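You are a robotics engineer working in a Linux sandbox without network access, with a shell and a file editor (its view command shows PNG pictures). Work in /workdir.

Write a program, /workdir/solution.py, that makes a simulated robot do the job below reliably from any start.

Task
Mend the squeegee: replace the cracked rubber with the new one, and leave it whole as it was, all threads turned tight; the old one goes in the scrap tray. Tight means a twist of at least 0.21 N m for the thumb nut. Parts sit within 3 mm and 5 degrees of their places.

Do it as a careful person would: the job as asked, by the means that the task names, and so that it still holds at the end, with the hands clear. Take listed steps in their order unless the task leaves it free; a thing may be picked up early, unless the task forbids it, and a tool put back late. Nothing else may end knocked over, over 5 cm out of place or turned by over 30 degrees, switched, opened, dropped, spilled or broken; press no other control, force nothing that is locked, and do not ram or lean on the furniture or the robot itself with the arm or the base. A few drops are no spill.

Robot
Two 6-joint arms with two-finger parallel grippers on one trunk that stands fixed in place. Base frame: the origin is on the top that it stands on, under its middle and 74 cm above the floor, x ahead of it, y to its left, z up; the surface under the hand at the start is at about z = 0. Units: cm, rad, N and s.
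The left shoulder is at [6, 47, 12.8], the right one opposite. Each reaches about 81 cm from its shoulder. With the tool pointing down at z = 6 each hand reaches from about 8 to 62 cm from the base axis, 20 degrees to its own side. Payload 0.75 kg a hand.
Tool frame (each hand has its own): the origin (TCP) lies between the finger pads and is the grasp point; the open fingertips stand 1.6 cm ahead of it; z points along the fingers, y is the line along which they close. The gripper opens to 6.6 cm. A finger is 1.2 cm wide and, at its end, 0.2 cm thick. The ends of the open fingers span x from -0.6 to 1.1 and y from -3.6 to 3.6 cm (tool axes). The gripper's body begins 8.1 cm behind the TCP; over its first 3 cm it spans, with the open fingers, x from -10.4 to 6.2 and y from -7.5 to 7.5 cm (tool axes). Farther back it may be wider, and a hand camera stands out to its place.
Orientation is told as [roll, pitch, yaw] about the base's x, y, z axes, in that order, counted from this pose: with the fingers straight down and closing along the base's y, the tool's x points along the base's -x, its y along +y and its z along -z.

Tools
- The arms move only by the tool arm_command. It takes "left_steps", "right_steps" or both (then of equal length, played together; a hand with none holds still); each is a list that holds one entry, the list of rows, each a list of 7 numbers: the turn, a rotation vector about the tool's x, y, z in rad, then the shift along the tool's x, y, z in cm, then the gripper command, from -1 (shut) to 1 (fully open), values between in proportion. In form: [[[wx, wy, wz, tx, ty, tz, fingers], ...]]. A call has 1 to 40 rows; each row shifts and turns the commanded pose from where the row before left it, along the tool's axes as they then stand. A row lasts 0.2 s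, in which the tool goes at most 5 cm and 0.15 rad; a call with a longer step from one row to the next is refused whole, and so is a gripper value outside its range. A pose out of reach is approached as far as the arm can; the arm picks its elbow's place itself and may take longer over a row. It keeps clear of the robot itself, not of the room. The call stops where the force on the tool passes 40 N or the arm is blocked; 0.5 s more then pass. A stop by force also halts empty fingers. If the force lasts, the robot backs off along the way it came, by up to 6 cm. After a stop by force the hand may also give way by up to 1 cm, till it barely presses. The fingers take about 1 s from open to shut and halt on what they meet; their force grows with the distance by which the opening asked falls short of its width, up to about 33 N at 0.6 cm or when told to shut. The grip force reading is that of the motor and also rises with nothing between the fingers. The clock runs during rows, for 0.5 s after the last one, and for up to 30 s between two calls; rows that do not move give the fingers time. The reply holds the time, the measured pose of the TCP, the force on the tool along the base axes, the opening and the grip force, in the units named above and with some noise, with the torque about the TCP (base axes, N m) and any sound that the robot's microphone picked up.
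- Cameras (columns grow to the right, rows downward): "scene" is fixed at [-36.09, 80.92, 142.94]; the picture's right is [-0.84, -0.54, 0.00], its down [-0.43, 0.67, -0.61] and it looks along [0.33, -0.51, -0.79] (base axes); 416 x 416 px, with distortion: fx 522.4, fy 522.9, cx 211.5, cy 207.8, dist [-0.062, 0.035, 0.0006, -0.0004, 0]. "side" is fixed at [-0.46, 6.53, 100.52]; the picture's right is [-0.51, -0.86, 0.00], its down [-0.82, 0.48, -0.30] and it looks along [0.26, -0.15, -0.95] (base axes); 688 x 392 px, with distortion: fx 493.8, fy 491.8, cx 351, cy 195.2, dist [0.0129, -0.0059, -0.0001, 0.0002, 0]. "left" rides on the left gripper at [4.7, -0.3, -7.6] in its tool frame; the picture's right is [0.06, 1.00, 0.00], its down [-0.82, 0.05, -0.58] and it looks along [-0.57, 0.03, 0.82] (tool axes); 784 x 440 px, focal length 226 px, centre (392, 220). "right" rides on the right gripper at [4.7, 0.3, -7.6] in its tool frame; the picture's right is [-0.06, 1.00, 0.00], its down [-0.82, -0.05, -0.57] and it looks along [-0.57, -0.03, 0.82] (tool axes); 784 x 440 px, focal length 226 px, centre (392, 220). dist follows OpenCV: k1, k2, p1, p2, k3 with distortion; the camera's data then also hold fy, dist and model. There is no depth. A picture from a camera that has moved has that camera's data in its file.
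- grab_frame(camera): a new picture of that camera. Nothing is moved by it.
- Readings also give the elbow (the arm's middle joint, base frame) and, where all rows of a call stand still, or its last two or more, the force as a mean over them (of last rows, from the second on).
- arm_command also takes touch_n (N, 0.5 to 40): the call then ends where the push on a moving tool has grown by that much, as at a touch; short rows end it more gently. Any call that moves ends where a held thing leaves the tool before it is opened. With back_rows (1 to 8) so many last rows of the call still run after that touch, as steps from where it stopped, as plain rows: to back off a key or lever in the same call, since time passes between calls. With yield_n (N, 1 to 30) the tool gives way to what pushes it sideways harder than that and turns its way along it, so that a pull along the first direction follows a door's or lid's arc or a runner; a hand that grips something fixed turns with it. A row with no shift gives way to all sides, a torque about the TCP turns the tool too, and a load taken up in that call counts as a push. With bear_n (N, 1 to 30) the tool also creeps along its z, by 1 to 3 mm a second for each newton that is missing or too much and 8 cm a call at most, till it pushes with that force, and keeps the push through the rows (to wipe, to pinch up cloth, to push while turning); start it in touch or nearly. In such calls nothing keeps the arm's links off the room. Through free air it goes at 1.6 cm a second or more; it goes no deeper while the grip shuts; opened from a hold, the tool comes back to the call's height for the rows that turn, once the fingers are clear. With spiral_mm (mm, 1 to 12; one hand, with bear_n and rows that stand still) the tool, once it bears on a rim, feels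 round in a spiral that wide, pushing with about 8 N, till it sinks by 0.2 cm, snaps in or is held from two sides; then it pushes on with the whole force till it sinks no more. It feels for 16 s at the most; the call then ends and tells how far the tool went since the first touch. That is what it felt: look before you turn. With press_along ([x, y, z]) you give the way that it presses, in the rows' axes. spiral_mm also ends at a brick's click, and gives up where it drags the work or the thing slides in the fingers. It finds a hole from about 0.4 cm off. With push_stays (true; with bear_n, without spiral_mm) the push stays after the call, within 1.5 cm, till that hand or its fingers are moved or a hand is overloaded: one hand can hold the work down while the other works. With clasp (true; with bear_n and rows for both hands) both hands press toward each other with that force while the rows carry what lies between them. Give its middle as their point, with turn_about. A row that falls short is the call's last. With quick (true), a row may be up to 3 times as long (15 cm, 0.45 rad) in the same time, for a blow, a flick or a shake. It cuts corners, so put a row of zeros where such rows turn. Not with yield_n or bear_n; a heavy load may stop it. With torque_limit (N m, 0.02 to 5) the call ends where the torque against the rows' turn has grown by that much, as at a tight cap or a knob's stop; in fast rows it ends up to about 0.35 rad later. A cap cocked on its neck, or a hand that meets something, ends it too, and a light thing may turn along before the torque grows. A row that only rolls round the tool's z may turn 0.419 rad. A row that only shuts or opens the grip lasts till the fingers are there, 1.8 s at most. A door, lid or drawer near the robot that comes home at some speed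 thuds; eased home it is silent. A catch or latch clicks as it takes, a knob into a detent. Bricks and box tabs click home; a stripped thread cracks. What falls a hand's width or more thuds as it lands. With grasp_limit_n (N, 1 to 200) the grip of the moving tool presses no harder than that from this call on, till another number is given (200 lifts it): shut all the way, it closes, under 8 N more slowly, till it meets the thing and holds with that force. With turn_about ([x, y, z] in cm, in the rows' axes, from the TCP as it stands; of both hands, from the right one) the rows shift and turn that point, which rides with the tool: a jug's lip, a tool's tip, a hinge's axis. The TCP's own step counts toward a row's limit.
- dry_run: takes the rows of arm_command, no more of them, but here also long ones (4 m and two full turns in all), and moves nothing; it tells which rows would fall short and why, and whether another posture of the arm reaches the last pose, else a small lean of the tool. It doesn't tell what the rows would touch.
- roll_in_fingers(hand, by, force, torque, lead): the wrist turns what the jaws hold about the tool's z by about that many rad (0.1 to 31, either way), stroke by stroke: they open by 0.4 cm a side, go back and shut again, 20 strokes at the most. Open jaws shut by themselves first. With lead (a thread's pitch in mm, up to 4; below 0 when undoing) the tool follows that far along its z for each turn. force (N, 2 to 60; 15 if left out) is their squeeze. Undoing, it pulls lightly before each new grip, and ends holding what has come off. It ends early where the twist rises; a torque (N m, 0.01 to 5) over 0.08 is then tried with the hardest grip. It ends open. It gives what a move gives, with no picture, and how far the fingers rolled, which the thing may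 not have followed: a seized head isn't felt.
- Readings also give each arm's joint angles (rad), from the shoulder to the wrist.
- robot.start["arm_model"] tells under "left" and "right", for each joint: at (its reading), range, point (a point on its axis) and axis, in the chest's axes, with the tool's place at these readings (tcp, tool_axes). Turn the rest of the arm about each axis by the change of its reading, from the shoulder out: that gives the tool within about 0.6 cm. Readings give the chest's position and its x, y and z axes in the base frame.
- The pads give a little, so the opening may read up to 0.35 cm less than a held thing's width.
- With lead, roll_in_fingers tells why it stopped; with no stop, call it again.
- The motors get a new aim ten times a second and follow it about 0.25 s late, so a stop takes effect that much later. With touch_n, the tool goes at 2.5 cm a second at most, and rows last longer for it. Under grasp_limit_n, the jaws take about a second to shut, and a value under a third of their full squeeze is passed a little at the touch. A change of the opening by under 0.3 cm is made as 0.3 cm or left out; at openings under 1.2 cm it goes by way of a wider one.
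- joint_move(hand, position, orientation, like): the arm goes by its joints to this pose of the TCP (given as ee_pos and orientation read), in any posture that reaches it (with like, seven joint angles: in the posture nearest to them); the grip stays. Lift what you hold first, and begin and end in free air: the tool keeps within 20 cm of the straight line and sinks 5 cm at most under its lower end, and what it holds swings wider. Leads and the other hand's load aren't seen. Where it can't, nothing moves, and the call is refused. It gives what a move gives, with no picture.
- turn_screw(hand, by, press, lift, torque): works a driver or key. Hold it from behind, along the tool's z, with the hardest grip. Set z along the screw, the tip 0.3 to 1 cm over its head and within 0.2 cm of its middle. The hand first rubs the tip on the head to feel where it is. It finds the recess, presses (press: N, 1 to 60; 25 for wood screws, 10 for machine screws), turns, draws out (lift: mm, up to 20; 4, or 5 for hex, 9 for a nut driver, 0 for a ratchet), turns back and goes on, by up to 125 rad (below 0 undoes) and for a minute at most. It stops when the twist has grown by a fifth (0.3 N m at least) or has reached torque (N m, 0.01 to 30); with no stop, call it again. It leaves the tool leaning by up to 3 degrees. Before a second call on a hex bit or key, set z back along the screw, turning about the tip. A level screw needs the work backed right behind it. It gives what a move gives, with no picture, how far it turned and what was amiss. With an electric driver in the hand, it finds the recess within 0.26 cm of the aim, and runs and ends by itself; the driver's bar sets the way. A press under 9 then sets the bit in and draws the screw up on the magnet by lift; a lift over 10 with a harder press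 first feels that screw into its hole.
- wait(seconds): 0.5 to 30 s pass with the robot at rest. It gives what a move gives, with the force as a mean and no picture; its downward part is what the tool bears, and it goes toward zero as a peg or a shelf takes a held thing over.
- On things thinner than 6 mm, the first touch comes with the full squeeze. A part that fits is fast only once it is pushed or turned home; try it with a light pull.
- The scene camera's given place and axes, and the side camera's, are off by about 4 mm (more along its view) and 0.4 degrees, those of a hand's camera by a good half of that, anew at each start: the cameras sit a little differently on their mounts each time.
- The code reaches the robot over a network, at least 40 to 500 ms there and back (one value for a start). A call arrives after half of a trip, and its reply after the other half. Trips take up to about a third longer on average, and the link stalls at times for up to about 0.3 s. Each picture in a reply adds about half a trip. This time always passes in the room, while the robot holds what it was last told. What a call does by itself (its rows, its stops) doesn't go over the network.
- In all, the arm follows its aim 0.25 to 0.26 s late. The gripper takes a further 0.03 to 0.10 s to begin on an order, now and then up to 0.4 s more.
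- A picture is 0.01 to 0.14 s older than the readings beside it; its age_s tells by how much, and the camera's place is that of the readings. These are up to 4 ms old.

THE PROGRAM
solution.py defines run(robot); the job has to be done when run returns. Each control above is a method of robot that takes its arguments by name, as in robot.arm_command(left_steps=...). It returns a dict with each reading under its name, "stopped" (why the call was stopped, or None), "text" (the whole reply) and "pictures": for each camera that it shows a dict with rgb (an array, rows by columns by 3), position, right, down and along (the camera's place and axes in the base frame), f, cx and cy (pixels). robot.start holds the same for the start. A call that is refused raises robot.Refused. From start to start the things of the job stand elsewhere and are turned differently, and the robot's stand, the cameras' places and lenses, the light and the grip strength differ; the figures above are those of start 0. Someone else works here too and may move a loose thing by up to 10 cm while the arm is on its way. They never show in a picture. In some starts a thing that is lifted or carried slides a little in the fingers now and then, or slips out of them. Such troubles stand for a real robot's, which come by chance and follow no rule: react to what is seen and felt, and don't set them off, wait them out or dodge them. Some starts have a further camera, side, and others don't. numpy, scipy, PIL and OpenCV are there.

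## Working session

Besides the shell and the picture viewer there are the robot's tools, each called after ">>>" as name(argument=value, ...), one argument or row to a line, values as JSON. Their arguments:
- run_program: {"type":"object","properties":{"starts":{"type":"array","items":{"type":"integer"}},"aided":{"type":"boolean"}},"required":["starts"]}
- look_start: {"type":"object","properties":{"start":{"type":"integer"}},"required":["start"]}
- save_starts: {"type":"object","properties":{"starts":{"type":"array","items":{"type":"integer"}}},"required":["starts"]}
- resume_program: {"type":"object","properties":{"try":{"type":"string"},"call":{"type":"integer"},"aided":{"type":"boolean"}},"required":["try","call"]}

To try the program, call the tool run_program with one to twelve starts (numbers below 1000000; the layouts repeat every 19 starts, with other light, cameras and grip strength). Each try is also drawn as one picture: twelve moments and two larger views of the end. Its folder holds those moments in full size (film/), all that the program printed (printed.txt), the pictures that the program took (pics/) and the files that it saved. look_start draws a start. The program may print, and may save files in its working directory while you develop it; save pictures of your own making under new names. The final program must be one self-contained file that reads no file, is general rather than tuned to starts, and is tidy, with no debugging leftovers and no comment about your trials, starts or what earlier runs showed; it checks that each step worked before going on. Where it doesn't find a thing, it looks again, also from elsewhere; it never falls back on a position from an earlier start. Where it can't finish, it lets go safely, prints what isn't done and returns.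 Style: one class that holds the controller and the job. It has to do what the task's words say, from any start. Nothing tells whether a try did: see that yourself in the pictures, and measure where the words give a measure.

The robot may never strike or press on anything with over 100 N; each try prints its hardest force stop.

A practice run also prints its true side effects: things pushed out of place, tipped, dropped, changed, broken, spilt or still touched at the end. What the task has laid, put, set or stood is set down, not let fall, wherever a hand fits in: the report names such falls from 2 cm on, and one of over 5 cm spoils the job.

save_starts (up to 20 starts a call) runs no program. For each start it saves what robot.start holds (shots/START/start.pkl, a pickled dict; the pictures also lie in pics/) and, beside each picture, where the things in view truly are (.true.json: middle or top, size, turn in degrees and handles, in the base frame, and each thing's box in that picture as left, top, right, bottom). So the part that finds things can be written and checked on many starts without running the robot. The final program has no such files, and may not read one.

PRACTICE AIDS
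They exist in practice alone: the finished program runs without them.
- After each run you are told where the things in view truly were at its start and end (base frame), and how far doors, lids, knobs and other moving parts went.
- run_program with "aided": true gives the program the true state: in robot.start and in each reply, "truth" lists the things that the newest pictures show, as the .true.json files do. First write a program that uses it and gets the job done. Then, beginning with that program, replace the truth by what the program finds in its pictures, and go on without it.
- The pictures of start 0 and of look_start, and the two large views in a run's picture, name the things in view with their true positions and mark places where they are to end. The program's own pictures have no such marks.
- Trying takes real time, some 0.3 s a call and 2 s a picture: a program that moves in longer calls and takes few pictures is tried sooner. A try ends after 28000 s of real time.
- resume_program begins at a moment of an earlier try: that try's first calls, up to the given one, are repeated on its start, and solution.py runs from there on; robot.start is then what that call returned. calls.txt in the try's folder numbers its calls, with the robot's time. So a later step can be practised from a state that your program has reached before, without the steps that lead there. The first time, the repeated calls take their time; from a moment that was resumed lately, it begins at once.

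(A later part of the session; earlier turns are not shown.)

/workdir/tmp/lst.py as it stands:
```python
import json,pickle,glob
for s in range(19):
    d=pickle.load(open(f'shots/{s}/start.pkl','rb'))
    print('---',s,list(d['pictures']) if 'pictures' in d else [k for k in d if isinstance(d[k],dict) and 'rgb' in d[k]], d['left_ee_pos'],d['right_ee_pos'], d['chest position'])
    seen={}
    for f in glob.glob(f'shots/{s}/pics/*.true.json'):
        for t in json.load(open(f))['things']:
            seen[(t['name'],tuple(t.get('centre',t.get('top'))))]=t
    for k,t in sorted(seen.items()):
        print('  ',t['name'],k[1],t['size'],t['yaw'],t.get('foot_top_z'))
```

```bash
cd /workdir; python tmp/lst.py; cat shots/0/pics/*side.true.json | head -120; tail -60 runs/009_start0/log.txt
```

```text
--- 0 ['scene', 'right', 'left', 'side'] [34.64, 7.42, 21.46] [27.2, -22.79, 32.59] [-0.01, -0.02, 12.8]
   clamp strip (25.7, -6.5, 2.2) [18.0, 2.5, 0.8] -112.0 [1.8, 2.6]
   cracked rubber (24.4, -5.9, 1.4) [18.0, 5.5, 0.9] -112.0 [0.9, 1.8]
   new rubber (24.9, -29.3, 0.5) [18.0, 5.5, 0.9] -131.0 [0.0, 0.9]
   scrap (32.6, 21.9, 0.4) [22.4, 11.4] -79.0 None
   scrap tray (32.6, 21.9, 1.3) [23.0, 12.0, 2.5] -79.0 [0.0, 2.5]
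   squeegee handle (28.7, -7.6, 2.2) [18.0, 9.6, 4.3] -112.0 [0.0, 4.3]
   squeegee leaflet (54.8, -5.0, 13.3) [42.0, 19.3, 26.5] -85.0 [0.0, 26.5]
   thumb nut (23.8, -11.1, 3.3) [2.8, 2.8, 1.5] -112.0 [2.6, 4.1]
   thumb nut (27.5, -1.8, 3.3) [2.8, 2.8, 1.5] -112.0 [2.6, 4.1]
--- 1 ['scene', 'right', 'left', 'side'] [37.98, 26.03, 21.69] [33.05, -12.72, 21.48] [0.0, 0.0, 12.8]
   clamp strip (21.8, 3.8, 2.2) [18.0, 2.5, 0.8] -81.0 [1.8, 2.6]
   cracked rubber (20.4, 3.6, 1.4) [18.0, 5.5, 0.9] -81.0 [0.9, 1.8]
   new rubber (34.4, -32.1, 0.5) [18.0, 5.5, 0.9] 105.0 [0.0, 0.9]
   scrap (28.9, 31.5, 0.4) [22.4, 11.4] -96.0 None
   scrap tray (28.9, 31.5, 1.3) [23.0, 12.0, 2.5] -96.0 [0.0, 2.5]
   squeegee handle (25.0, 4.4, 2.2) [18.0, 9.6, 4.3] -81.0 [0.0, 4.3]
   squeegee leaflet (58.5, 8.0, 13.3) [42.0, 19.3, 26.5] -78.0 [0.0, 26.5]
   thumb nut (21.0, 8.8, 3.3) [2.8, 2.8, 1.5] -81.0 [2.6, 4.1]
   thumb nut (22.5, -1.1, 3.3) [2.8, 2.8, 1.5] -81.0 [2.6, 4.1]
--- 2 ['scene', 'right', 'left', 'side'] [33.52, 11.34, 21.54] [31.84, -15.55, 26.03] [0.0, 0.02, 12.8]
   clamp strip (36.6, -1.3, 2.2) [18.0, 2.5, 0.8] -8.0 [1.8, 2.6]
   cracked rubber (36.4, -2.7, 1.4) [18.0, 5.5, 0.9] -8.0 [0.9, 1.8]
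   new rubber (27.0, -29.7, 0.5) [18.0, 5.5, 0.9] -25.0 [0.0, 0.9]
   scrap (43.6, 22.4, 0.4) [22.4, 11.4] -90.0 None
   scrap tray (43.6, 22.4, 1.3) [23.0, 12.0, 2.5] -90.0 [0.0, 2.5]
   squeegee handle (37.0, 1.9, 2.2) [18.0, 9.6, 4.3] -8.0 [0.0, 4.3]
   squeegee leaflet (62.9, -2.3, 13.3) [42.0, 19.3, 26.5] -96.0 [0.0, 26.5]
   thumb nut (31.6, -0.6, 3.3) [2.8, 2.8, 1.5] -8.0 [2.6, 4.1]
   thumb nut (41.5, -2.0, 3.3) [2.8, 2.8, 1.5] -8.0 [2.6, 4.1]
--- 3 ['scene', 'right', 'left', 'side'] [39.61, 47.04, 20.46] [27.73, -42.73, 32.41] [0.01, 0.01, 12.8]
   clamp strip (8.7, -18.5, 2.2) [18.0, 2.5, 0.8] -83.0 [1.8, 2.6]
   cracked rubber (7.3, -18.7, 1.4) [18.0, 5.5, 0.9] -83.0 [0.9, 1.8]
   empty brown ink tub (57.0, 79.0, 4.1) [8.8, 8.8, 8.2] -80.0 [0.0, 8.2]
   lid (57.0, 79.0, 8.1) [9.6, 9.6, 1.0] -80.0 [7.7, 8.6]
   new rubber (30.6, -6.8, 0.5) [18.0, 5.5, 0.9] -164.0 [0.0, 0.9]
   scrap (15.4, 17.4, 0.4) [22.4, 11.4] -81.0 None
   scrap tray (15.4, 17.4, 1.3) [23.0, 12.0, 2.5] -81.0 [0.0, 2.5]
   squeegee handle (11.9, -18.2, 2.2) [18.0, 9.6, 4.3] -83.0 [0.0, 4.3]
   thumb nut (8.1, -13.6, 3.3) [2.8, 2.8, 1.5] -83.0 [2.6, 4.1]
   thumb nut (9.2, -23.5, 3.3) [2.8, 2.8, 1.5] -83.0 [2.6, 4.1]
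--- 4 ['scene', 'right', 'left', 'side'] [32.53, 14.07, 21.48] [33.8, -10.58, 21.48] [-0.01, -0.0, 12.81]
   clamp strip (32.5, 1.9, 2.2) [18.0, 2.5, 0.8] -55.0 [1.8, 2.6]
   cracked rubber (31.3, 1.0, 1.4) [18.0, 5.5, 0.9] -55.0 [0.9, 1.8]
   new rubber (26.5, -24.7, 0.5) [18.0, 5.5, 0.9] 129.0 [0.0, 0.9]
   scrap (32.0, 29.3, 0.4) [22.4, 11.4] -110.0 None
   scrap tray (32.0, 29.3, 1.3) [23.0, 12.0, 2.5] -110.0 [0.0, 2.5]
   squeegee handle (35.1, 3.7, 2.2) [18.0, 9.6, 4.3] -55.0 [0.0, 4.3]
   squeegee leaflet (56.8, 8.8, 13.3) [42.0, 19.3, 26.5] -89.0 [0.0, 26.5]
   thumb nut (29.6, 5.9, 3.3) [2.8, 2.8, 1.5] -55.0 [2.6, 4.1]
   thumb nut (35.4, -2.2, 3.3) [2.8, 2.8, 1.5] -55.0 [2.6, 4.1]
--- 5 ['scene', 'right', 'left', 'side'] [39.59, 47.07, 23.36] [35.75, -47.26, 23.89] [0.01, 0.0, 12.79]
   clamp strip (11.8, -22.7, 2.2) [18.0, 2.5, 0.8] -98.0 [1.8, 2.6]
   cracked rubber (10.4, -22.5, 1.4) [18.0, 5.5, 0.9] -98.0 [0.9, 1.8]
   empty brown ink tub (62.0, 79.0, 4.1) [8.8, 8.8, 8.2] -80.0 [0.0, 8.2]
   lid (62.0, 79.0, 8.1) [9.6, 9.6, 1.0] -80.0 [7.7, 8.6]
   new rubber (32.0, -24.3, 0.5) [18.0, 5.5, 0.9] -47.0 [0.0, 0.9]
   scrap (24.2, -0.5, 0.4) [22.4, 11.4] 17.0 None
   squeegee handle (15.0, -23.1, 2.2) [18.0, 9.6, 4.3] -98.0 [0.0, 4.3]
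   thumb nut (11.1, -27.6, 3.3) [2.8, 2.8, 1.5] -98.0 [2.6, 4.1]
   thumb nut (12.5, -17.7, 3.3) [2.8, 2.8, 1.5] -98.0 [2.6, 4.1]
--- 6 ['scene', 'right', 'left', 'side'] [34.89, 6.24, 21.36] [34.92, -23.08, 24.37] [-0.01, -0.0, 12.79]
   clamp strip (17.7, -4.4, 2.2) [18.0, 2.5, 0.8] -62.0 [1.8, 2.6]
   cracked rubber (16.5, -5.0, 1.4) [18.0, 5.5, 0.9] -62.0 [0.9, 1.8]
   new rubber (16.8, -23.1, 0.5) [18.0, 5.5, 0.9] 30.0 [0.0, 0.9]
   scrap (16.0, 24.3, 0.4) [22.4, 11.4] -81.0 None
   scrap tray (16.0, 24.3, 1.3) [23.0, 12.0, 2.5] -81.0 [0.0, 2.5]
   squeegee handle (20.6, -2.9, 2.2) [18.0, 9.6, 4.3] -62.0 [0.0, 4.3]
   squeegee leaflet (50.5, 8.6, 13.3) [42.0, 19.3, 26.5] -83.0 [0.0, 26.5]
   thumb nut (15.4, 0.0, 3.3) [2.8, 2.8, 1.5] -62.0 [2.6, 4.1]
   thumb nut (20.1, -8.8, 3.3) [2.8, 2.8, 1.5] -62.0 [2.6, 4.1]
--- 7 ['scene', 'right', 'left', 'side'] [34.0, 9.93, 23.64] [36.43, -20.59, 21.62] [0.01, 0.0, 12.8]
   clamp strip (11.7, -3.4, 2.2) [18.0, 2.5, 0.8] -101.0 [1.8, 2.6]
   cracked rubber (10.3, -3.1, 1.4) [18.0, 5.5, 0.9] -101.0 [0.9, 1.8]
   new rubber (16.3, -24.1, 0.5) [18.0, 5.5, 0.9] -29.0 [0.0, 0.9]
   scrap (22.1, 22.0, 0.4) [22.4, 11.4] -76.0 None
   scrap tray (22.1, 22.0, 1.3) [23.0, 12.0, 2.5] -76.0 [0.0, 2.5]
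   squeegee handle (14.8, -4.0, 2.2) [18.0, 9.6, 4.3] -101.0 [0.0, 4.3]
   squeegee leaflet (49.3, -7.2, 13.3) [42.0, 19.3, 26.5] -89.0 [0.0, 26.5]
   thumb nut (10.7, -8.3, 3.3) [2.8, 2.8, 1.5] -101.0 [2.6, 4.1]
   thumb nut (12.6, 1.5, 3.3) [2.8, 2.8, 1.5] -101.0 [2.6, 4.1]
--- 8 ['scene', 'right', 'left', 'side'] [36.79, 20.0, 21.57] [34.26, -8.96, 21.47] [0.01, 0.0, 12.81]
   clamp strip (21.3, -1.9, 2.2) [18.0, 2.5, 0.8] -101.0 [1.8, 2.6]
   cracked rubber (20.0, -1.6, 1.4) [18.0, 5.5, 0.9] -101.0 [0.9, 1.8]
   new rubber (42.0, 4.4, 0.5) [18.0, 5.5, 0.9] -56.0 [0.0, 0.9]
   scrap (26.1, 27.3, 0.4) [22.4, 11.4] -92.0 None
   scrap tray (26.1, 27.3, 1.3) [23.0, 12.0, 2.5] -92.0 [0.0, 2.5]
   squeegee handle (24.5, -2.5, 2.2) [18.0, 9.6, 4.3] -101.0 [0.0, 4.3]
   squeegee leaflet (61.9, -4.1, 13.3) [42.0, 19.3, 26.5] -90.0 [0.0, 26.5]
   thumb nut (20.4, -6.8, 3.3) [2.8, 2.8, 1.5] -101.0 [2.6, 4.1]
   thumb nut (22.2, 3.1, 3.3) [2.8, 2.8, 1.5] -101.0 [2.6, 4.1]
--- 9 ['scene', 'right', 'left', 'side'] [34.55, 7.74, 21.42] [33.63, -24.9, 21.74] [0.01, -0.0, 12.79]
   clamp strip (19.5, -9.6, 2.2) [18.0, 2.5, 0.8] -86.0 [1.8, 2.6]
   cracked rubber (18.1, -9.7, 1.4) [18.0, 5.5, 0.9] -86.0 [0.9, 1.8]
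   new rubber (39.5, -5.2, 0.5) [18.0, 5.5, 0.9] 129.0 [0.0, 0.9]
   scrap (29.7, 16.9, 0.4) [22.4, 11.4] 153.0 None
   scrap tray (29.7, 16.9, 1.3) [23.0, 12.0, 2.5] 153.0 [0.0, 2.5]
   squeegee handle (22.7, -9.4, 2.2) [18.0, 9.6, 4.3] -86.0 [0.0, 4.3]
   squeegee leaflet (63.2, 18.4, 13.3) [42.0, 19.3, 26.5] -94.0 [0.0, 26.5]
   thumb nut (19.2, -4.6, 3.3) [2.8, 2.8, 1.5] -86.0 [2.6, 4.1]
   thumb nut (19.8, -14.6, 3.3) [2.8, 2.8, 1.5] -86.0 [2.6, 4.1]
--- 10 ['scene', 'right', 'left', 'side'] [39.55, 46.96, 20.45] [29.82, -33.19, 33.88] [0.02, 0.01, 12.8]
   clamp strip (16.4, -27.8, 2.2) [18.0, 2.5, 0.8] -94.0 [1.8, 2.6]
   cracked rubber (15.0, -27.7, 1.4) [18.0, 5.5, 0.9] -94.0 [0.9, 1.8]
   lid (67.0, 79.0, 8.1) [9.6, 9.6, 1.0] -80.0 [7.7, 8.6]
   new rubber (54.4, -36.1, 0.5) [18.0, 5.5, 0.9] -172.0 [0.0, 0.9]
   scrap (31.4, 17.5, 0.4) [22.4, 11.4] -100.0 None
   scrap tray (31.4, 17.5, 1.3) [23.0, 12.0, 2.5] -100.0 [0.0, 2.5]
   squeegee handle (19.6, -28.0, 2.2) [18.0, 9.6, 4.3] -94.0 [0.0, 4.3]
   thumb nut (16.0, -32.8, 3.3) [2.8, 2.8, 1.5] -94.0 [2.6, 4.1]
   thumb nut (16.7, -22.8, 3.3) [2.8, 2.8, 1.5] -94.0 [2.6, 4.1]
--- 11 ['scene', 'right', 'left', 'side'] [36.01, 21.39, 21.56] [33.87, -10.43, 21.48] [-0.0, 0.0, 12.81]
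   clamp strip (18.7, 2.4, 2.2) [18.0, 2.5, 0.8] -109.0 [1.8, 2.6]
   cracked rubber (17.4, 2.9, 1.4) [18.0, 5.5, 0.9] -109.0 [0.9, 1.8]
   new rubber (22.0, -23.3, 0.5) [18.0, 5.5, 0.9] 175.0 [0.0, 0.9]
   scrap (26.7, 30.2, 0.4) [22.4, 11.4] -76.0 None
   scrap tray (26.7, 30.2, 1.3) [23.0, 12.0, 2.5] -76.0 [0.0, 2.5]
   squeegee handle (21.8, 1.4, 2.2) [18.0, 9.6, 4.3] -109.0 [0.0, 4.3]
   squeegee leaflet (49.7, -3.9, 13.3) [42.0, 19.3, 26.5] -81.0 [0.0, 26.5]
   thumb nut (17.1, -2.3, 3.3) [2.8, 2.8, 1.5] -109.0 [2.6, 4.1]
   thumb nut (20.3, 7.1, 3.3) [2.8, 2.8, 1.5] -109.0 [2.6, 4.1]
--- 12 ['scene', 'right', 'left', 'side'] [39.63, 46.94, 25.85] [36.36, -41.89, 26.34] [0.0, 0.0, 12.8]
   clamp strip (32.9, -17.8, 2.2) [18.0, 2.5, 0.8] -125.0 [1.8, 2.6]
   cracked rubber (31.8, -17.0, 1.4) [18.0, 5.5, 0.9] -125.0 [0.9, 1.8]
   new rubber (22.5, -41.4, 0.5) [18.0, 5.5, 0.9] -58.0 [0.0, 0.9]
   scrap (29.3, 21.7, 0.4) [22.4, 11.4] -102.0 None
   scrap tray (29.3, 21.7, 1.3) [23.0, 12.0, 2.5] -102.0 [0.0, 2.5]
   squeegee handle (35.6, -19.6, 2.2) [18.0, 9.6, 4.3] -125.0 [0.0, 4.3]
   squeegee leaflet (61.6, -18.9, 13.3) [42.0, 19.3, 26.5] -82.0 [0.0, 26.5]
   thumb nut (30.1, -21.9, 3.3) [2.8, 2.8, 1.5] -125.0 [2.6, 4.1]
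   thumb nut (35.8, -13.7, 3.3) [2.8, 2.8, 1.5] -125.0 [2.6, 4.1]
--- 13 ['scene', 'right', 'left', 'side'] [39.66, 46.95, 25.17] [40.64, -42.59, 25.6] [0.02, 0.03, 12.8]
   clamp strip (18.1, -15.8, 2.2) [18.0, 2.5, 0.8] -99.0 [1.8, 2.6]
   cracked rubber (16.8, -15.6, 1.4) [18.0, 5.5, 0.9] -99.0 [0.9, 1.8]
   empty brown ink tub (62.0, 74.0, 4.1) [8.8, 8.8, 8.2] -80.0 [0.0, 8.2]
   lid (62.0, 74.0, 8.1) [9.6, 9.6, 1.0] -80.0 [7.7, 8.6]
   new rubber (26.6, -36.1, 0.5) [18.0, 5.5, 0.9] -142.0 [0.0, 0.9]
   scrap (22.6, 8.9, 0.4) [22.4, 11.4] -106.0 None
   squeegee handle (21.4, -16.3, 2.2) [18.0, 9.6, 4.3] -99.0 [0.0, 4.3]
   squeegee leaflet (54.7, -23.7, 13.3) [42.0, 19.3, 26.5] -101.0 [0.0, 26.5]
   thumb nut (17.4, -20.8, 3.3) [2.8, 2.8, 1.5] -99.0 [2.6, 4.1]
   thumb nut (18.9, -10.9, 3.3) [2.8, 2.8, 1.5] -99.0 [2.6, 4.1]
--- 14 ['scene', 'right', 'left', 'side'] [36.38, 20.61, 21.62] [33.85, -10.42, 21.48] [-0.01, -0.0, 12.81]
   clamp strip (13.1, 3.8, 2.2) [18.0, 2.5, 0.8] -68.0 [1.8, 2.6]
   cracked rubber (11.8, 3.3, 1.4) [18.0, 5.5, 0.9] -68.0 [0.9, 1.8]
   new rubber (29.3, -34.0, 0.5) [18.0, 5.5, 0.9] 52.0 [0.0, 0.9]
   scrap (32.6, 30.3, 0.4) [22.4, 11.4] -101.0 None
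   scrap tray (32.6, 30.3, 1.3) [23.0, 12.0, 2.5] -101.0 [0.0, 2.5]
   squeegee handle (16.1, 5.1, 2.2) [18.0, 9.6, 4.3] -68.0 [0.0, 4.3]
   squeegee leaflet (52.9, -7.1, 13.3) [42.0, 19.3, 26.5] -80.0 [0.0, 26.5]
   thumb nut (11.2, 8.5, 3.3) [2.8, 2.8, 1.5] -68.0 [2.6, 4.1]
   thumb nut (15.0, -0.8, 3.3) [2.8, 2.8, 1.5] -68.0 [2.6, 4.1]
--- 15 ['scene', 'right', 'left', 'side'] [42.27, 35.17, 21.58] [35.33, -2.76, 21.34] [-0.0, -0.02, 12.79]
   clamp strip (24.6, 10.1, 2.2) [18.0, 2.5, 0.8] -144.0 [1.8, 2.6]
   cracked rubber (23.7, 11.2, 1.4) [18.0, 5.5, 0.9] -144.0 [0.9, 1.8]
   new rubber (26.3, -18.3, 0.5) [18.0, 5.5, 0.9] 127.0 [0.0, 0.9]
   scrap (24.1, 34.2, 0.4) [22.4, 11.4] -106.0 None
   scrap tray (24.1, 34.2, 1.3) [23.0, 12.0, 2.5] -106.0 [0.0, 2.5]
   squeegee handle (26.4, 7.5, 2.2) [18.0, 9.6, 4.3] -144.0 [0.0, 4.3]
   squeegee leaflet (52.9, -5.9, 13.3) [42.0, 19.3, 26.5] -92.0 [0.0, 26.5]
   thumb nut (20.5, 7.2, 3.3) [2.8, 2.8, 1.5] -144.0 [2.6, 4.1]
   thumb nut (28.6, 13.0, 3.3) [2.8, 2.8, 1.5] -144.0 [2.6, 4.1]
--- 16 ['scene', 'right', 'left', 'side'] [36.88, 19.87, 21.56] [33.64, -11.07, 21.49] [0.01, -0.02, 12.81]
   clamp strip (30.6, 1.9, 2.2) [18.0, 2.5, 0.8] -78.0 [1.8, 2.6]
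   cracked rubber (29.2, 1.6, 1.4) [18.0, 5.5, 0.9] -78.0 [0.9, 1.8]
   new rubber (54.6, -17.1, 0.5) [18.0, 5.5, 0.9] -123.0 [0.0, 0.9]
   scrap (28.5, 26.5, 0.4) [22.4, 11.4] -87.0 None
   scrap tray (28.5, 26.5, 1.3) [23.0, 12.0, 2.5] -87.0 [0.0, 2.5]
   squeegee handle (33.8, 2.5, 2.2) [18.0, 9.6, 4.3] -78.0 [0.0, 4.3]
   squeegee leaflet (57.5, 16.2, 13.3) [42.0, 19.3, 26.5] -86.0 [0.0, 26.5]
   thumb nut (29.6, 6.8, 3.3) [2.8, 2.8, 1.5] -78.0 [2.6, 4.1]
   thumb nut (31.6, -3.0, 3.3) [2.8, 2.8, 1.5] -78.0 [2.6, 4.1]
--- 17 ['scene', 'right', 'left', 'side'] [39.64, 46.97, 24.81] [33.2, -29.67, 25.26] [-0.01, 0.0, 12.79]
   clamp strip (19.0, -7.6, 2.2) [18.0, 2.5, 0.8] -134.0 [1.8, 2.6]
   cracked rubber (18.0, -6.7, 1.4) [18.0, 5.5, 0.9] -134.0 [0.9, 1.8]
   empty brown ink tub (52.0, 79.0, 4.1) [8.8, 8.8, 8.2] -80.0 [0.0, 8.2]
   lid (52.0, 79.0, 8.1) [9.6, 9.6, 1.0] -80.0 [7.7, 8.6]
   new rubber (23.6, -33.5, 0.5) [18.0, 5.5, 0.9] -102.0 [0.0, 0.9]
   scrap (23.1, 16.0, 0.4) [22.4, 11.4] -106.0 None
   scrap tray (23.1, 16.0, 1.3) [23.0, 12.0, 2.5] -106.0 [0.0, 2.5]
   squeegee handle (21.3, -9.9, 2.2) [18.0, 9.6, 4.3] -134.0 [0.0, 4.3]
   squeegee leaflet (45.5, -4.8, 13.3) [42.0, 19.3, 26.5] -89.0 [0.0, 26.5]
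   thumb nut (15.5, -11.2, 3.3) [2.8, 2.8, 1.5] -134.0 [2.6, 4.1]
   thumb nut (22.4, -4.1, 3.3) [2.8, 2.8, 1.5] -134.0 [2.6, 4.1]
--- 18 ['scene', 'right', 'left', 'side'] [29.0, -0.8, 21.45] [25.44, -37.02, 32.02] [-0.0, 0.0, 12.82]
   clamp strip (17.2, -14.9, 2.2) [18.0, 2.5, 0.8] -26.0 [1.8, 2.6]
   cracked rubber (16.6, -16.2, 1.4) [18.0, 5.5, 0.9] -26.0 [0.9, 1.8]
   new rubber (37.5, -37.1, 0.5) [18.0, 5.5, 0.9] -75.0 [0.0, 0.9]
   scrap (8.2, 21.3, 0.4) [22.4, 11.4] -79.0 None
   scrap tray (8.2, 21.3, 1.3) [23.0, 12.0, 2.5] -79.0 [0.0, 2.5]
   squeegee handle (18.6, -12.0, 2.2) [18.0, 9.6, 4.3] -26.0 [0.0, 4.3]
   squeegee leaflet (44.2, -3.1, 13.3) [42.0, 19.3, 26.5] -98.0 [0.0, 26.5]
   thumb nut (12.7, -12.7, 3.3) [2.8, 2.8, 1.5] -26.0 [2.6, 4.1]
   thumb nut (21.7, -17.1, 3.3) [2.8, 2.8, 1.5] -26.0 [2.6, 4.1]
{"time_s": 0.0, "things": [{"name": "squeegee handle", "centre": [28.7, -7.6, 2.2], "size": [18.0, 9.6, 4.3], "yaw": -112.0, "tilt": 0, "foot_top_z": [0.0, 4.3], "box": [292, 160, 380, 204]}, {"name": "new rubber", "centre": [24.9, -29.3, 0.5], "size": [18.0, 5.5, 0.9], "yaw": -131.0, "tilt": 0, "foot_top_z": [0.0, 0.9], "box": [390, 137, 476, 175]}, {"name": "clamp strip", "centre": [25.7, -6.5, 2.2], "size": [18.0, 2.5, 0.8], "yaw": -112.0, "tilt": 0, "foot_top_z": [1.8, 2.6], "box": [296, 189, 384, 214]}, {"name": "thumb nut", "centre": [27.5, -1.8, 3.3], "size": [2.8, 2.8, 1.5], "yaw": -112.0, "tilt": 0, "foot_top_z": [2.6, 4.1], "box": [309, 195, 323, 210]}, {"name": "thumb nut", "centre": [23.8, -11.1, 3.3], "size": [2.8, 2.8, 1.5], "yaw": -112.0, "tilt": 0, "foot_top_z": [2.6, 4.1], "box": [357, 189, 371, 202]}, {"name": "cracked rubber", "centre": [24.4, -5.9, 1.4], "size": [18.0, 5.5, 0.9], "yaw": -112.0, "tilt": 0, "foot_top_z": [0.9, 1.8], "box":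 [298, 201, 386, 228]}, {"name": "scrap", "top": [32.6, 21.9, 0.4], "size": [22.4, 11.4], "yaw": -79.0}, {"name": "scrap tray", "centre": [32.6, 21.9, 1.3], "size": [23.0, 12.0, 2.5], "yaw": -79.0, "tilt": 0, "foot_top_z": [0.0, 2.5], "box": [152, 185, 264, 300]}, {"name": "squeegee leaflet", "centre": [54.8, -5.0, 13.3], "size": [42.0, 19.3, 26.5], "yaw": -85.0, "tilt": 0, "foot_top_z": [0.0, 26.5], "box": [124, -3, 371, 176]}]}#211 t=439.4 arm_command right 1 {} pos [23.89, -12.99, 4.32] q6 2.515 F [-1.1, -2.9, 13.3] T [-0.04, 0.2, 0.01] gap 2.48 32.5   []
   lag 0.036
#212 grab scene
   TRUE clamp strip [25.4, -7.5, 2.2] -114.0 0 [1.8, 2.6]
   TRUE thumb nut [27.4, -2.9, 3.3] -114.0 0 [2.6, 4.1]
   TRUE thumb nut [23.3, -12.1, 3.3] -17.0 0 [2.6, 4.1]
#213 t=441.0 arm_command right 1 {} pos [23.89, -12.98, 4.31] q6 2.567 F [-0.2, 1.4, 18.0] T [-0.25, 0.04, 0.11] gap 2.48 32.5   []
   lag 0.044
#214 t=442.1 arm_command right 1 {} pos [23.89, -12.98, 4.31] q6 2.634 F [-0.4, -1.3, 14.3] T [-0.05, 0.1, 0.04] gap 2.48 32.7   []
   lag 0.037
#215 t=443.1 arm_command right 1 {} pos [23.89, -12.98, 4.31] q6 2.695 F [0.1, -1.2, 13.9] T [-0.03, 0.21, 0.06] gap 2.48 32.5   []
   lag 0.036
#216 grab scene
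   TRUE clamp strip [25.4, -7.5, 2.2] -114.0 0 [1.8, 2.6]
   TRUE thumb nut [27.4, -2.9, 3.3] -114.0 0 [2.6, 4.1]
   TRUE thumb nut [23.3, -12.0, 3.3] -27.0 0 [2.6, 4.1]
#217 t=444.7 arm_command right 1 {} pos [23.9, -12.97, 4.31] q6 2.751 F [-1.9, -2.8, 10.2] T [0.33, -0.18, 0.09] gap 2.48 33.0   []
   lag 0.04
#218 t=445.8 arm_command right 1 {} pos [23.9, -12.97, 4.31] q6 2.81 F [-2.8, -3.5, 11.0] T [0.26, -0.18, 0.13] gap 2.48 32.6   []
   lag 0.041
#219 t=446.9 arm_command right 1 {} pos [23.9, -12.97, 4.31] q6 2.862 F [-2.4, -4.2, 10.3] T [0.24, -0.14, 0.14] gap 2.48 32.9   []
   lag 0.049
#220 grab scene
   TRUE clamp strip [25.4, -7.5, 2.2] -114.0 0 [1.8, 2.6]
   TRUE thumb nut [27.5, -2.9, 3.3] -114.0 0 [2.6, 4.1]
   TRUE thumb nut [23.3, -12.0, 3.3] -37.0 0 [2.6, 4.1]
#221 t=448.5 arm_command right 1 {} pos [23.9, -12.97, 4.3] q6 2.932 F [1.0, 0.7, 14.7] T [-0.14, 0.07, 0.13] gap 2.48 33.3   []
   lag 0.039
#222 t=449.6 arm_command right 1 {} pos [23.89, -12.97, 4.3] q6 2.981 F [-2.1, -4.6, 11.2] T [0.33, -0.07, 0.26] gap 2.48 33.1   []
   lag 0.05
#223 t=450.6 arm_command right 1 {} pos [23.89, -12.95, 4.28] q6 3.021 F [0.2, 0.8, 11.1] T [-0.23, -0.02, 0.52] gap 2.48 33.4   []
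   lag 0.07
#224 grab scene
   TRUE clamp strip [25.4, -7.5, 2.2] -114.0 0 [1.8, 2.6]
   TRUE thumb nut [27.5, -2.9, 3.3] -114.0 0 [2.6, 4.1]
   TRUE thumb nut [23.3, -12.0, 3.3] -44.0 0 [2.6, 4.1]
#225 t=452.1 arm_command right 1 {} pos [23.89, -12.95, 4.27] q6 3.042 F [0.3, 2.7, 13.7] T [-0.23, -0.09, 0.25] gap 2.48 32.9   []
   lag 0.109
#226 t=453.2 arm_command right 1 {} pos [23.89, -12.95, 4.27] q6 3.042 F [-1.0, 1.3, 12.6] T [-0.26, -0.13, 0.32] gap 2.48 32.9   []
   lag 0.169
#227 t=454.2 arm_command right 1 {} pos [23.88, -12.93, 4.24] q6 3.042 F [-3.1, 1.2, 11.5] T [-0.2, -0.15, 0.39] gap 2.52 33.3   []
   lag 0.229
#228 grab scene
   TRUE clamp strip [25.4, -7.5, 2.2] -114.0 0 [1.8, 2.6]
   TRUE thumb nut [27.5, -2.9, 3.3] -114.0 0 [2.6, 4.1]
   TRUE thumb nut [23.3, -12.0, 3.3] -45.0 0 [2.6, 4.1]
#229 t=455.8 arm_command right 1 {} pos [23.88, -12.93, 4.23] q6 3.042 F [-2.6, 2.3, 11.6] T [-0.3, -0.1, 0.36] gap 2.52 33.2   []
   lag 0.289
#230 t=456.8 arm_command right 1 {} pos [23.89, -12.93, 4.22] q6 3.04 F [-3.8, 3.0, 11.0] T [-0.36, -0.24, 0.22] gap 2.52 32.7   []
   lag 0.351
#231 t=457.9 arm_command right 1 {} pos [23.89, -12.93, 4.21] q6 3.044 F [-6.0, 1.4, 11.5] T [-0.12, -0.4, 0.29] gap 2.52 32.9   []
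   lag 0.407
#232 grab scene
   TRUE clamp strip [25.4, -7.5, 2.2] -115.0 0 [1.8, 2.6]
   TRUE thumb nut [27.5, -2.9, 3.3] -115.0 0 [2.6, 4.1]
   TRUE thumb nut [23.4, -12.0, 3.3] -47.0 0 [2.6, 4.1]
#233 t=459.4 arm_command right 1 {} pos [23.95, -12.96, 4.23] q6 3.044 F [-5.3, 3.5, 12.4] T [-0.45, -0.38, 0.29] gap 2.52 33.0   []
   lag 0.467
#234 t=460.4 arm_command right 1 {} pos [23.95, -12.95, 4.23] q6 3.044 F [-7.0, 2.1, 12.0] T [-0.14, -0.64, 0.28] gap 2.52 32.9   []
   lag 0.527
```

View /workdir/start0/pics/000_side.png

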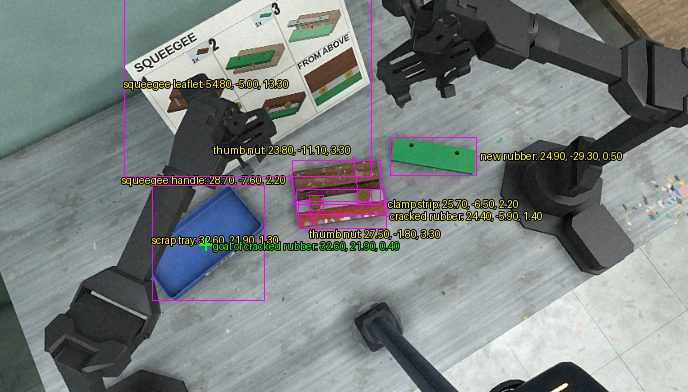

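View /workdir/start0/pics/000_scene.png

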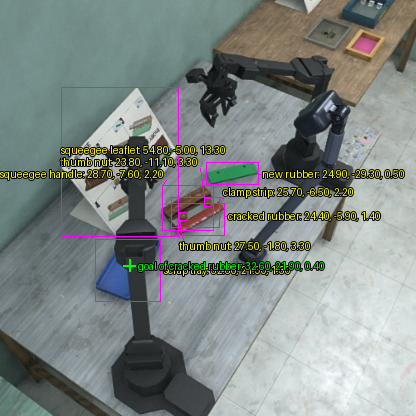

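View /workdir/tmp/leaf.png

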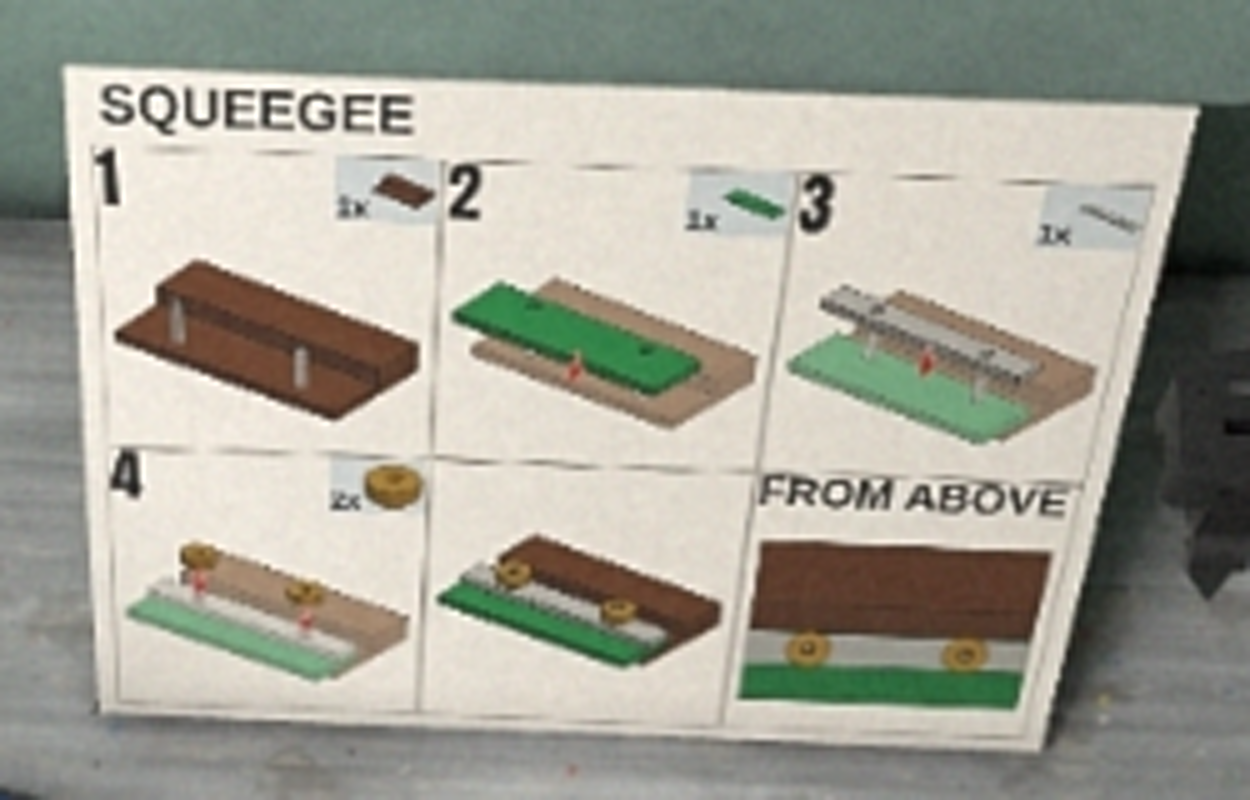

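```bash
cd /workdir; ls runs/008_start0 | head -50; head -60 runs/008_start0/log.txt; cat runs/008_start0/printed.txt | tail
```

```text
calls.txt
film
film.png
fit001.jpg
fit001.pkl
fit002.jpg
fit002.pkl
fit003.jpg
fit003.pkl
fit004.jpg
fit004.pkl
fit005.jpg
fit005.pkl
fit006.jpg
fit006.pkl
fit007.jpg
fit007.pkl
fit008.jpg
fit008.pkl
fit009.jpg
fit009.pkl
fit010.jpg
fit010.pkl
fit011.jpg
fit011.pkl
fit012.jpg
fit012.pkl
log.txt
pics
printed.txt
solution.py
state144.pkl
state146.pkl
state152.pkl
state160.pkl
state168.pkl
state176.pkl
state185.pkl
state193.pkl
#120 t=271.8 arm_command right 40 {} pos [23.95, -12.95, 4.93] q6 -2.602 F [0.0, 1.5, 1.2] T [-0.06, 0.04, -0.04] gap 3.74 0.1   []
#121 t=273.7 arm_command right 5 {} pos [24.01, -13.1, 4.94] q6 -2.887 F [-1.6, -1.0, -2.5] T [-0.18, -0.01, 0.02] gap 3.74 0.0   []
     move to [ 24.28 -12.94   5.03] miss [-1.3   1.08  0.21] mm [-1.6 -6.7 -1.6] play [ 2.5 15.5  5.   1.3  2.4  1.5]
#122 t=275.7 arm_command right 5 {} pos [24.14, -12.88, 5.06] q6 -2.885 F [4.0, 7.8, -1.1] T [-0.16, 0.14, -0.01] gap 3.74 0.0   []
     move to [ 24.28 -12.94   5.03] miss [ 1.18  0.46 -1.1 ] mm [1.4 3.6 0.5] play [ 2.7 15.5  4.5  1.3  2.4  2.2]
#123 t=277.5 arm_command right 5 {} pos [23.98, -13.04, 4.92] q6 -2.883 F [-1.9, -1.0, -0.8] T [-0.15, 0.05, -0.03] gap 3.74 0.1   []
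     move to [ 24.28 -12.94   5.03] miss [-1.09  0.41  0.38] mm [-2.2 -3.1 -0.9] play [ 2.7 15.6  4.1  1.2  2.4  2.1]
#124 t=279.4 arm_command right 5 {} pos [24.04, -12.98, 5.06] q6 -2.88 F [0.1, 1.4, -1.0] T [-0.05, 0.0, -0.02] gap 3.74 0.0   []
     move to [ 24.28 -12.94   5.03] miss [-0.24  0.43 -1.02] mm [-2.6 -3.5  2.6] play [ 2.7 15.7  3.4  1.4  3.3  2.1]
#125 grab right
   fit001 {'handle': '28/29', 'old': '49/72', 'strip': '58/60', 'nut1': '67/71'} toolstep [ 0.028  0.01  -0.023  0.002  0.001 -0.   ]
        handle None [25.82, -8.25, 0.0, -0.01, 0.0, -109.05]
        old handle [0.01, -1.37, 0.9, 0.0, 0.01, -0.02]
        strip handle [-0.02, 0.03, 1.85, 0.12, 0.21, -0.05]
        nut1 handle [5.0, 0.01, 3.29, -0.02, 0.17, -0.01]
   TRUE thumb nut [26.7, -2.5, 3.3] -109.0 0 [2.6, 4.1]
   TRUE thumb nut [23.5, -11.9, 4.1] 24.0 0 [3.3, 4.8]
#126 t=282.2 arm_command right 3 {'grasp_limit_n': 15} pos [24.07, -12.93, 5.08] q6 -2.883 F [0.2, 2.1, 0.2] T [-0.04, 0.12, -0.01] gap 2.55 12.6   []
#127 t=284.4 arm_command right 7 {} pos [24.04, -12.94, 7.63] q6 -2.878 F [-1.5, -0.9, -2.2] T [-0.06, -0.05, 0.02] gap 2.55 12.4   []
     move to [ 24.35 -12.93   7.69] miss [-0.44 -0.1  -0.47] mm [-1.6 -3.8  3.8] play [ 2.7 15.8  3.1  1.4  2.6  2.1]
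#128 grab right
   fit002 {'handle': '37/37', 'old': '26/48', 'strip': '62/65', 'nut1': '34/49'} toolstep [-0.039 -0.001  0.025  0.     0.    -0.   ]
        handle None [25.84, -8.22, 0.0, -0.01, -0.0, -109.16]
        old handle [0.01, -1.36, 0.89, 0.01, 0.01, 0.12]
        strip handle [-0.1, 0.04, 1.85, 0.11, 0.2, 0.1]
        nut1 right [-0.13, -0.02, 1.89, -179.44, -0.56, 153.96]
   TRUE thumb nut [26.7, -2.5, 3.3] -109.0 0 [2.6, 4.1]
   TRUE thumb nut [23.5, -12.1, 6.7] 22.0 0 [5.9, 7.4]
#129 t=286.9 arm_command right 5 {} pos [24.23, -12.66, 6.97] q6 -2.88 F [0.1, 0.4, -2.1] T [0.21, -0.05, -0.03] gap 2.55 12.9   []
     move to [ 24.31 -12.86   6.79] miss [ 2.2  -0.04 -2.6 ] mm [-0.7  3.8  1.7] play [ 2.7 15.8  5.   1.2  3.5  3.1]
#130 t=288.8 arm_command right 5 {} pos [24.14, -12.79, 6.86] q6 -2.883 F [2.1, 4.5, -0.8] T [0.0, -0.08, 0.03] gap 2.55 11.9   []
     move to [ 24.31 -12.86   6.79] miss [ 0.66  0.26 -1.48] mm [2.7 2.2 2.2] play [ 2.9 14.9  5.4  1.2  3.9  2.8]
#131 t=290.6 arm_command right 5 {} pos [24.14, -12.82, 6.78] q6 -2.882 F [-1.1, -2.8, -1.9] T [0.23, -0.05, -0.04] gap 2.55 12.3   []
     move to [ 24.31 -12.86   6.79] miss [ 0.45  0.46 -0.69] mm [1.3 3.1 1.9] play [ 3.  15.6  5.3  1.2  3.5  2.8]
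#132 t=292.4 arm_command right 5 {} pos [24.09, -12.84, 6.74] q6 -2.882 F [-1.5, -1.6, -3.5] T [0.23, -0.1, -0.01] gap 2.55 12.6   []
     move to [ 24.31 -12.86   6.79] miss [-0.05  0.21 -0.25] mm [-2.1  0.4 -1.6] play [ 3.  15.8  5.3  1.2  3.2  2.8]
#133 grab right
   fit003 {'handle': '34/34', 'old': '32/52', 'strip': '53/53', 'nut1': '30/48'} toolstep [-0.002 -0.001  0.003  0.     0.     0.   ]
        handle None [25.84, -8.22, 0.0, -0.01, -0.0, -109.08]
        old handle [-0.0, -1.36, 0.89, 0.02, 0.02, 0.14]
        strip handle [-0.08, 0.04, 1.86, 0.1, 0.16, 0.08]
        nut1 right [-0.15, -0.02, 1.91, -179.37, -0.26, 153.97]
   TRUE thumb nut [26.7, -2.5, 3.3] -109.0 0 [2.6, 4.1]
   TRUE thumb nut [23.5, -11.9, 5.8] 23.0 0 [5.0, 6.5]
NUT in handle [5.02, 0.01, 4.92, 0.77, 0.22, 0.25]
#134 t=294.9 arm_command right 5 {} pos [24.11, -12.93, 6.36] q6 -2.885 F [0.1, -1.8, -2.5] T [0.12, 0.01, -0.02] gap 2.55 12.0   []
     move to [ 24.32 -12.85   6.41] miss [-0.64  0.94 -0.38] mm [-1.2  1.4 -1.8] play [ 2.8 16.4  4.6  1.4  3.   2.4]
#135 t=296.9 arm_command right 5 {} pos [24.01, -12.85, 6.3] q6 -2.885 F [-1.0, -2.6, -1.6] T [-0.01, -0.02, 0.02] gap 2.55 12.5   []
     move to [ 24.32 -12.85   6.41] miss [-0.77 -0.32  0.24] mm [ 1.8 -2.9 -0.8] play [ 2.8 16.4  4.8  1.2  2.6  2.7]
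#136 t=298.8 arm_command right 5 {} pos [24.16, -12.7, 6.38] q6 -2.876 F [2.1, 4.1, 0.5] T [-0.21, 0.03, 0.01] gap 2.55 12.7   []
     move to [ 24.32 -12.85   6.41] miss [ 1.35 -0.32 -0.63] mm [1.4 5.1 6.9] play [ 2.8 16.4  4.3  1.2  1.9  1.8]
#137 t=300.6 arm_command right 5 {} pos [24.11, -12.77, 6.35] q6 -2.887 F [-1.0, -2.7, -1.8] T [0.2, -0.04, -0.02] gap 2.55 12.9   []
     move to [ 24.32 -12.85   6.41] miss [ 0.5  -0.17 -0.3 ] mm [ 1.9  1.7 -2.7] play [ 2.8 16.4  4.5  1.2  2.1  1.5]
#138 grab right
   fit004 {'handle': '33/33', 'old': '34/57', 'strip': '55/55', 'nut1': '39/49'} toolstep [ 0.002  0.001  0.001 -0.     0.    -0.   ]
        handle None [25.84, -8.22, 0.0, -0.01, -0.0, -109.12]
        old handle [-0.0, -1.36, 0.89, 0.02, 0.02, 0.14]
        strip handle [-0.04, 0.04, 1.86, 0.09, 0.12, 0.06]
        nut1 right [-0.12, -0.02, 1.88, -178.53, -0.2, 153.97]
   TRUE thumb nut [26.7, -2.5, 3.3] -109.0 0 [2.6, 4.1]
```

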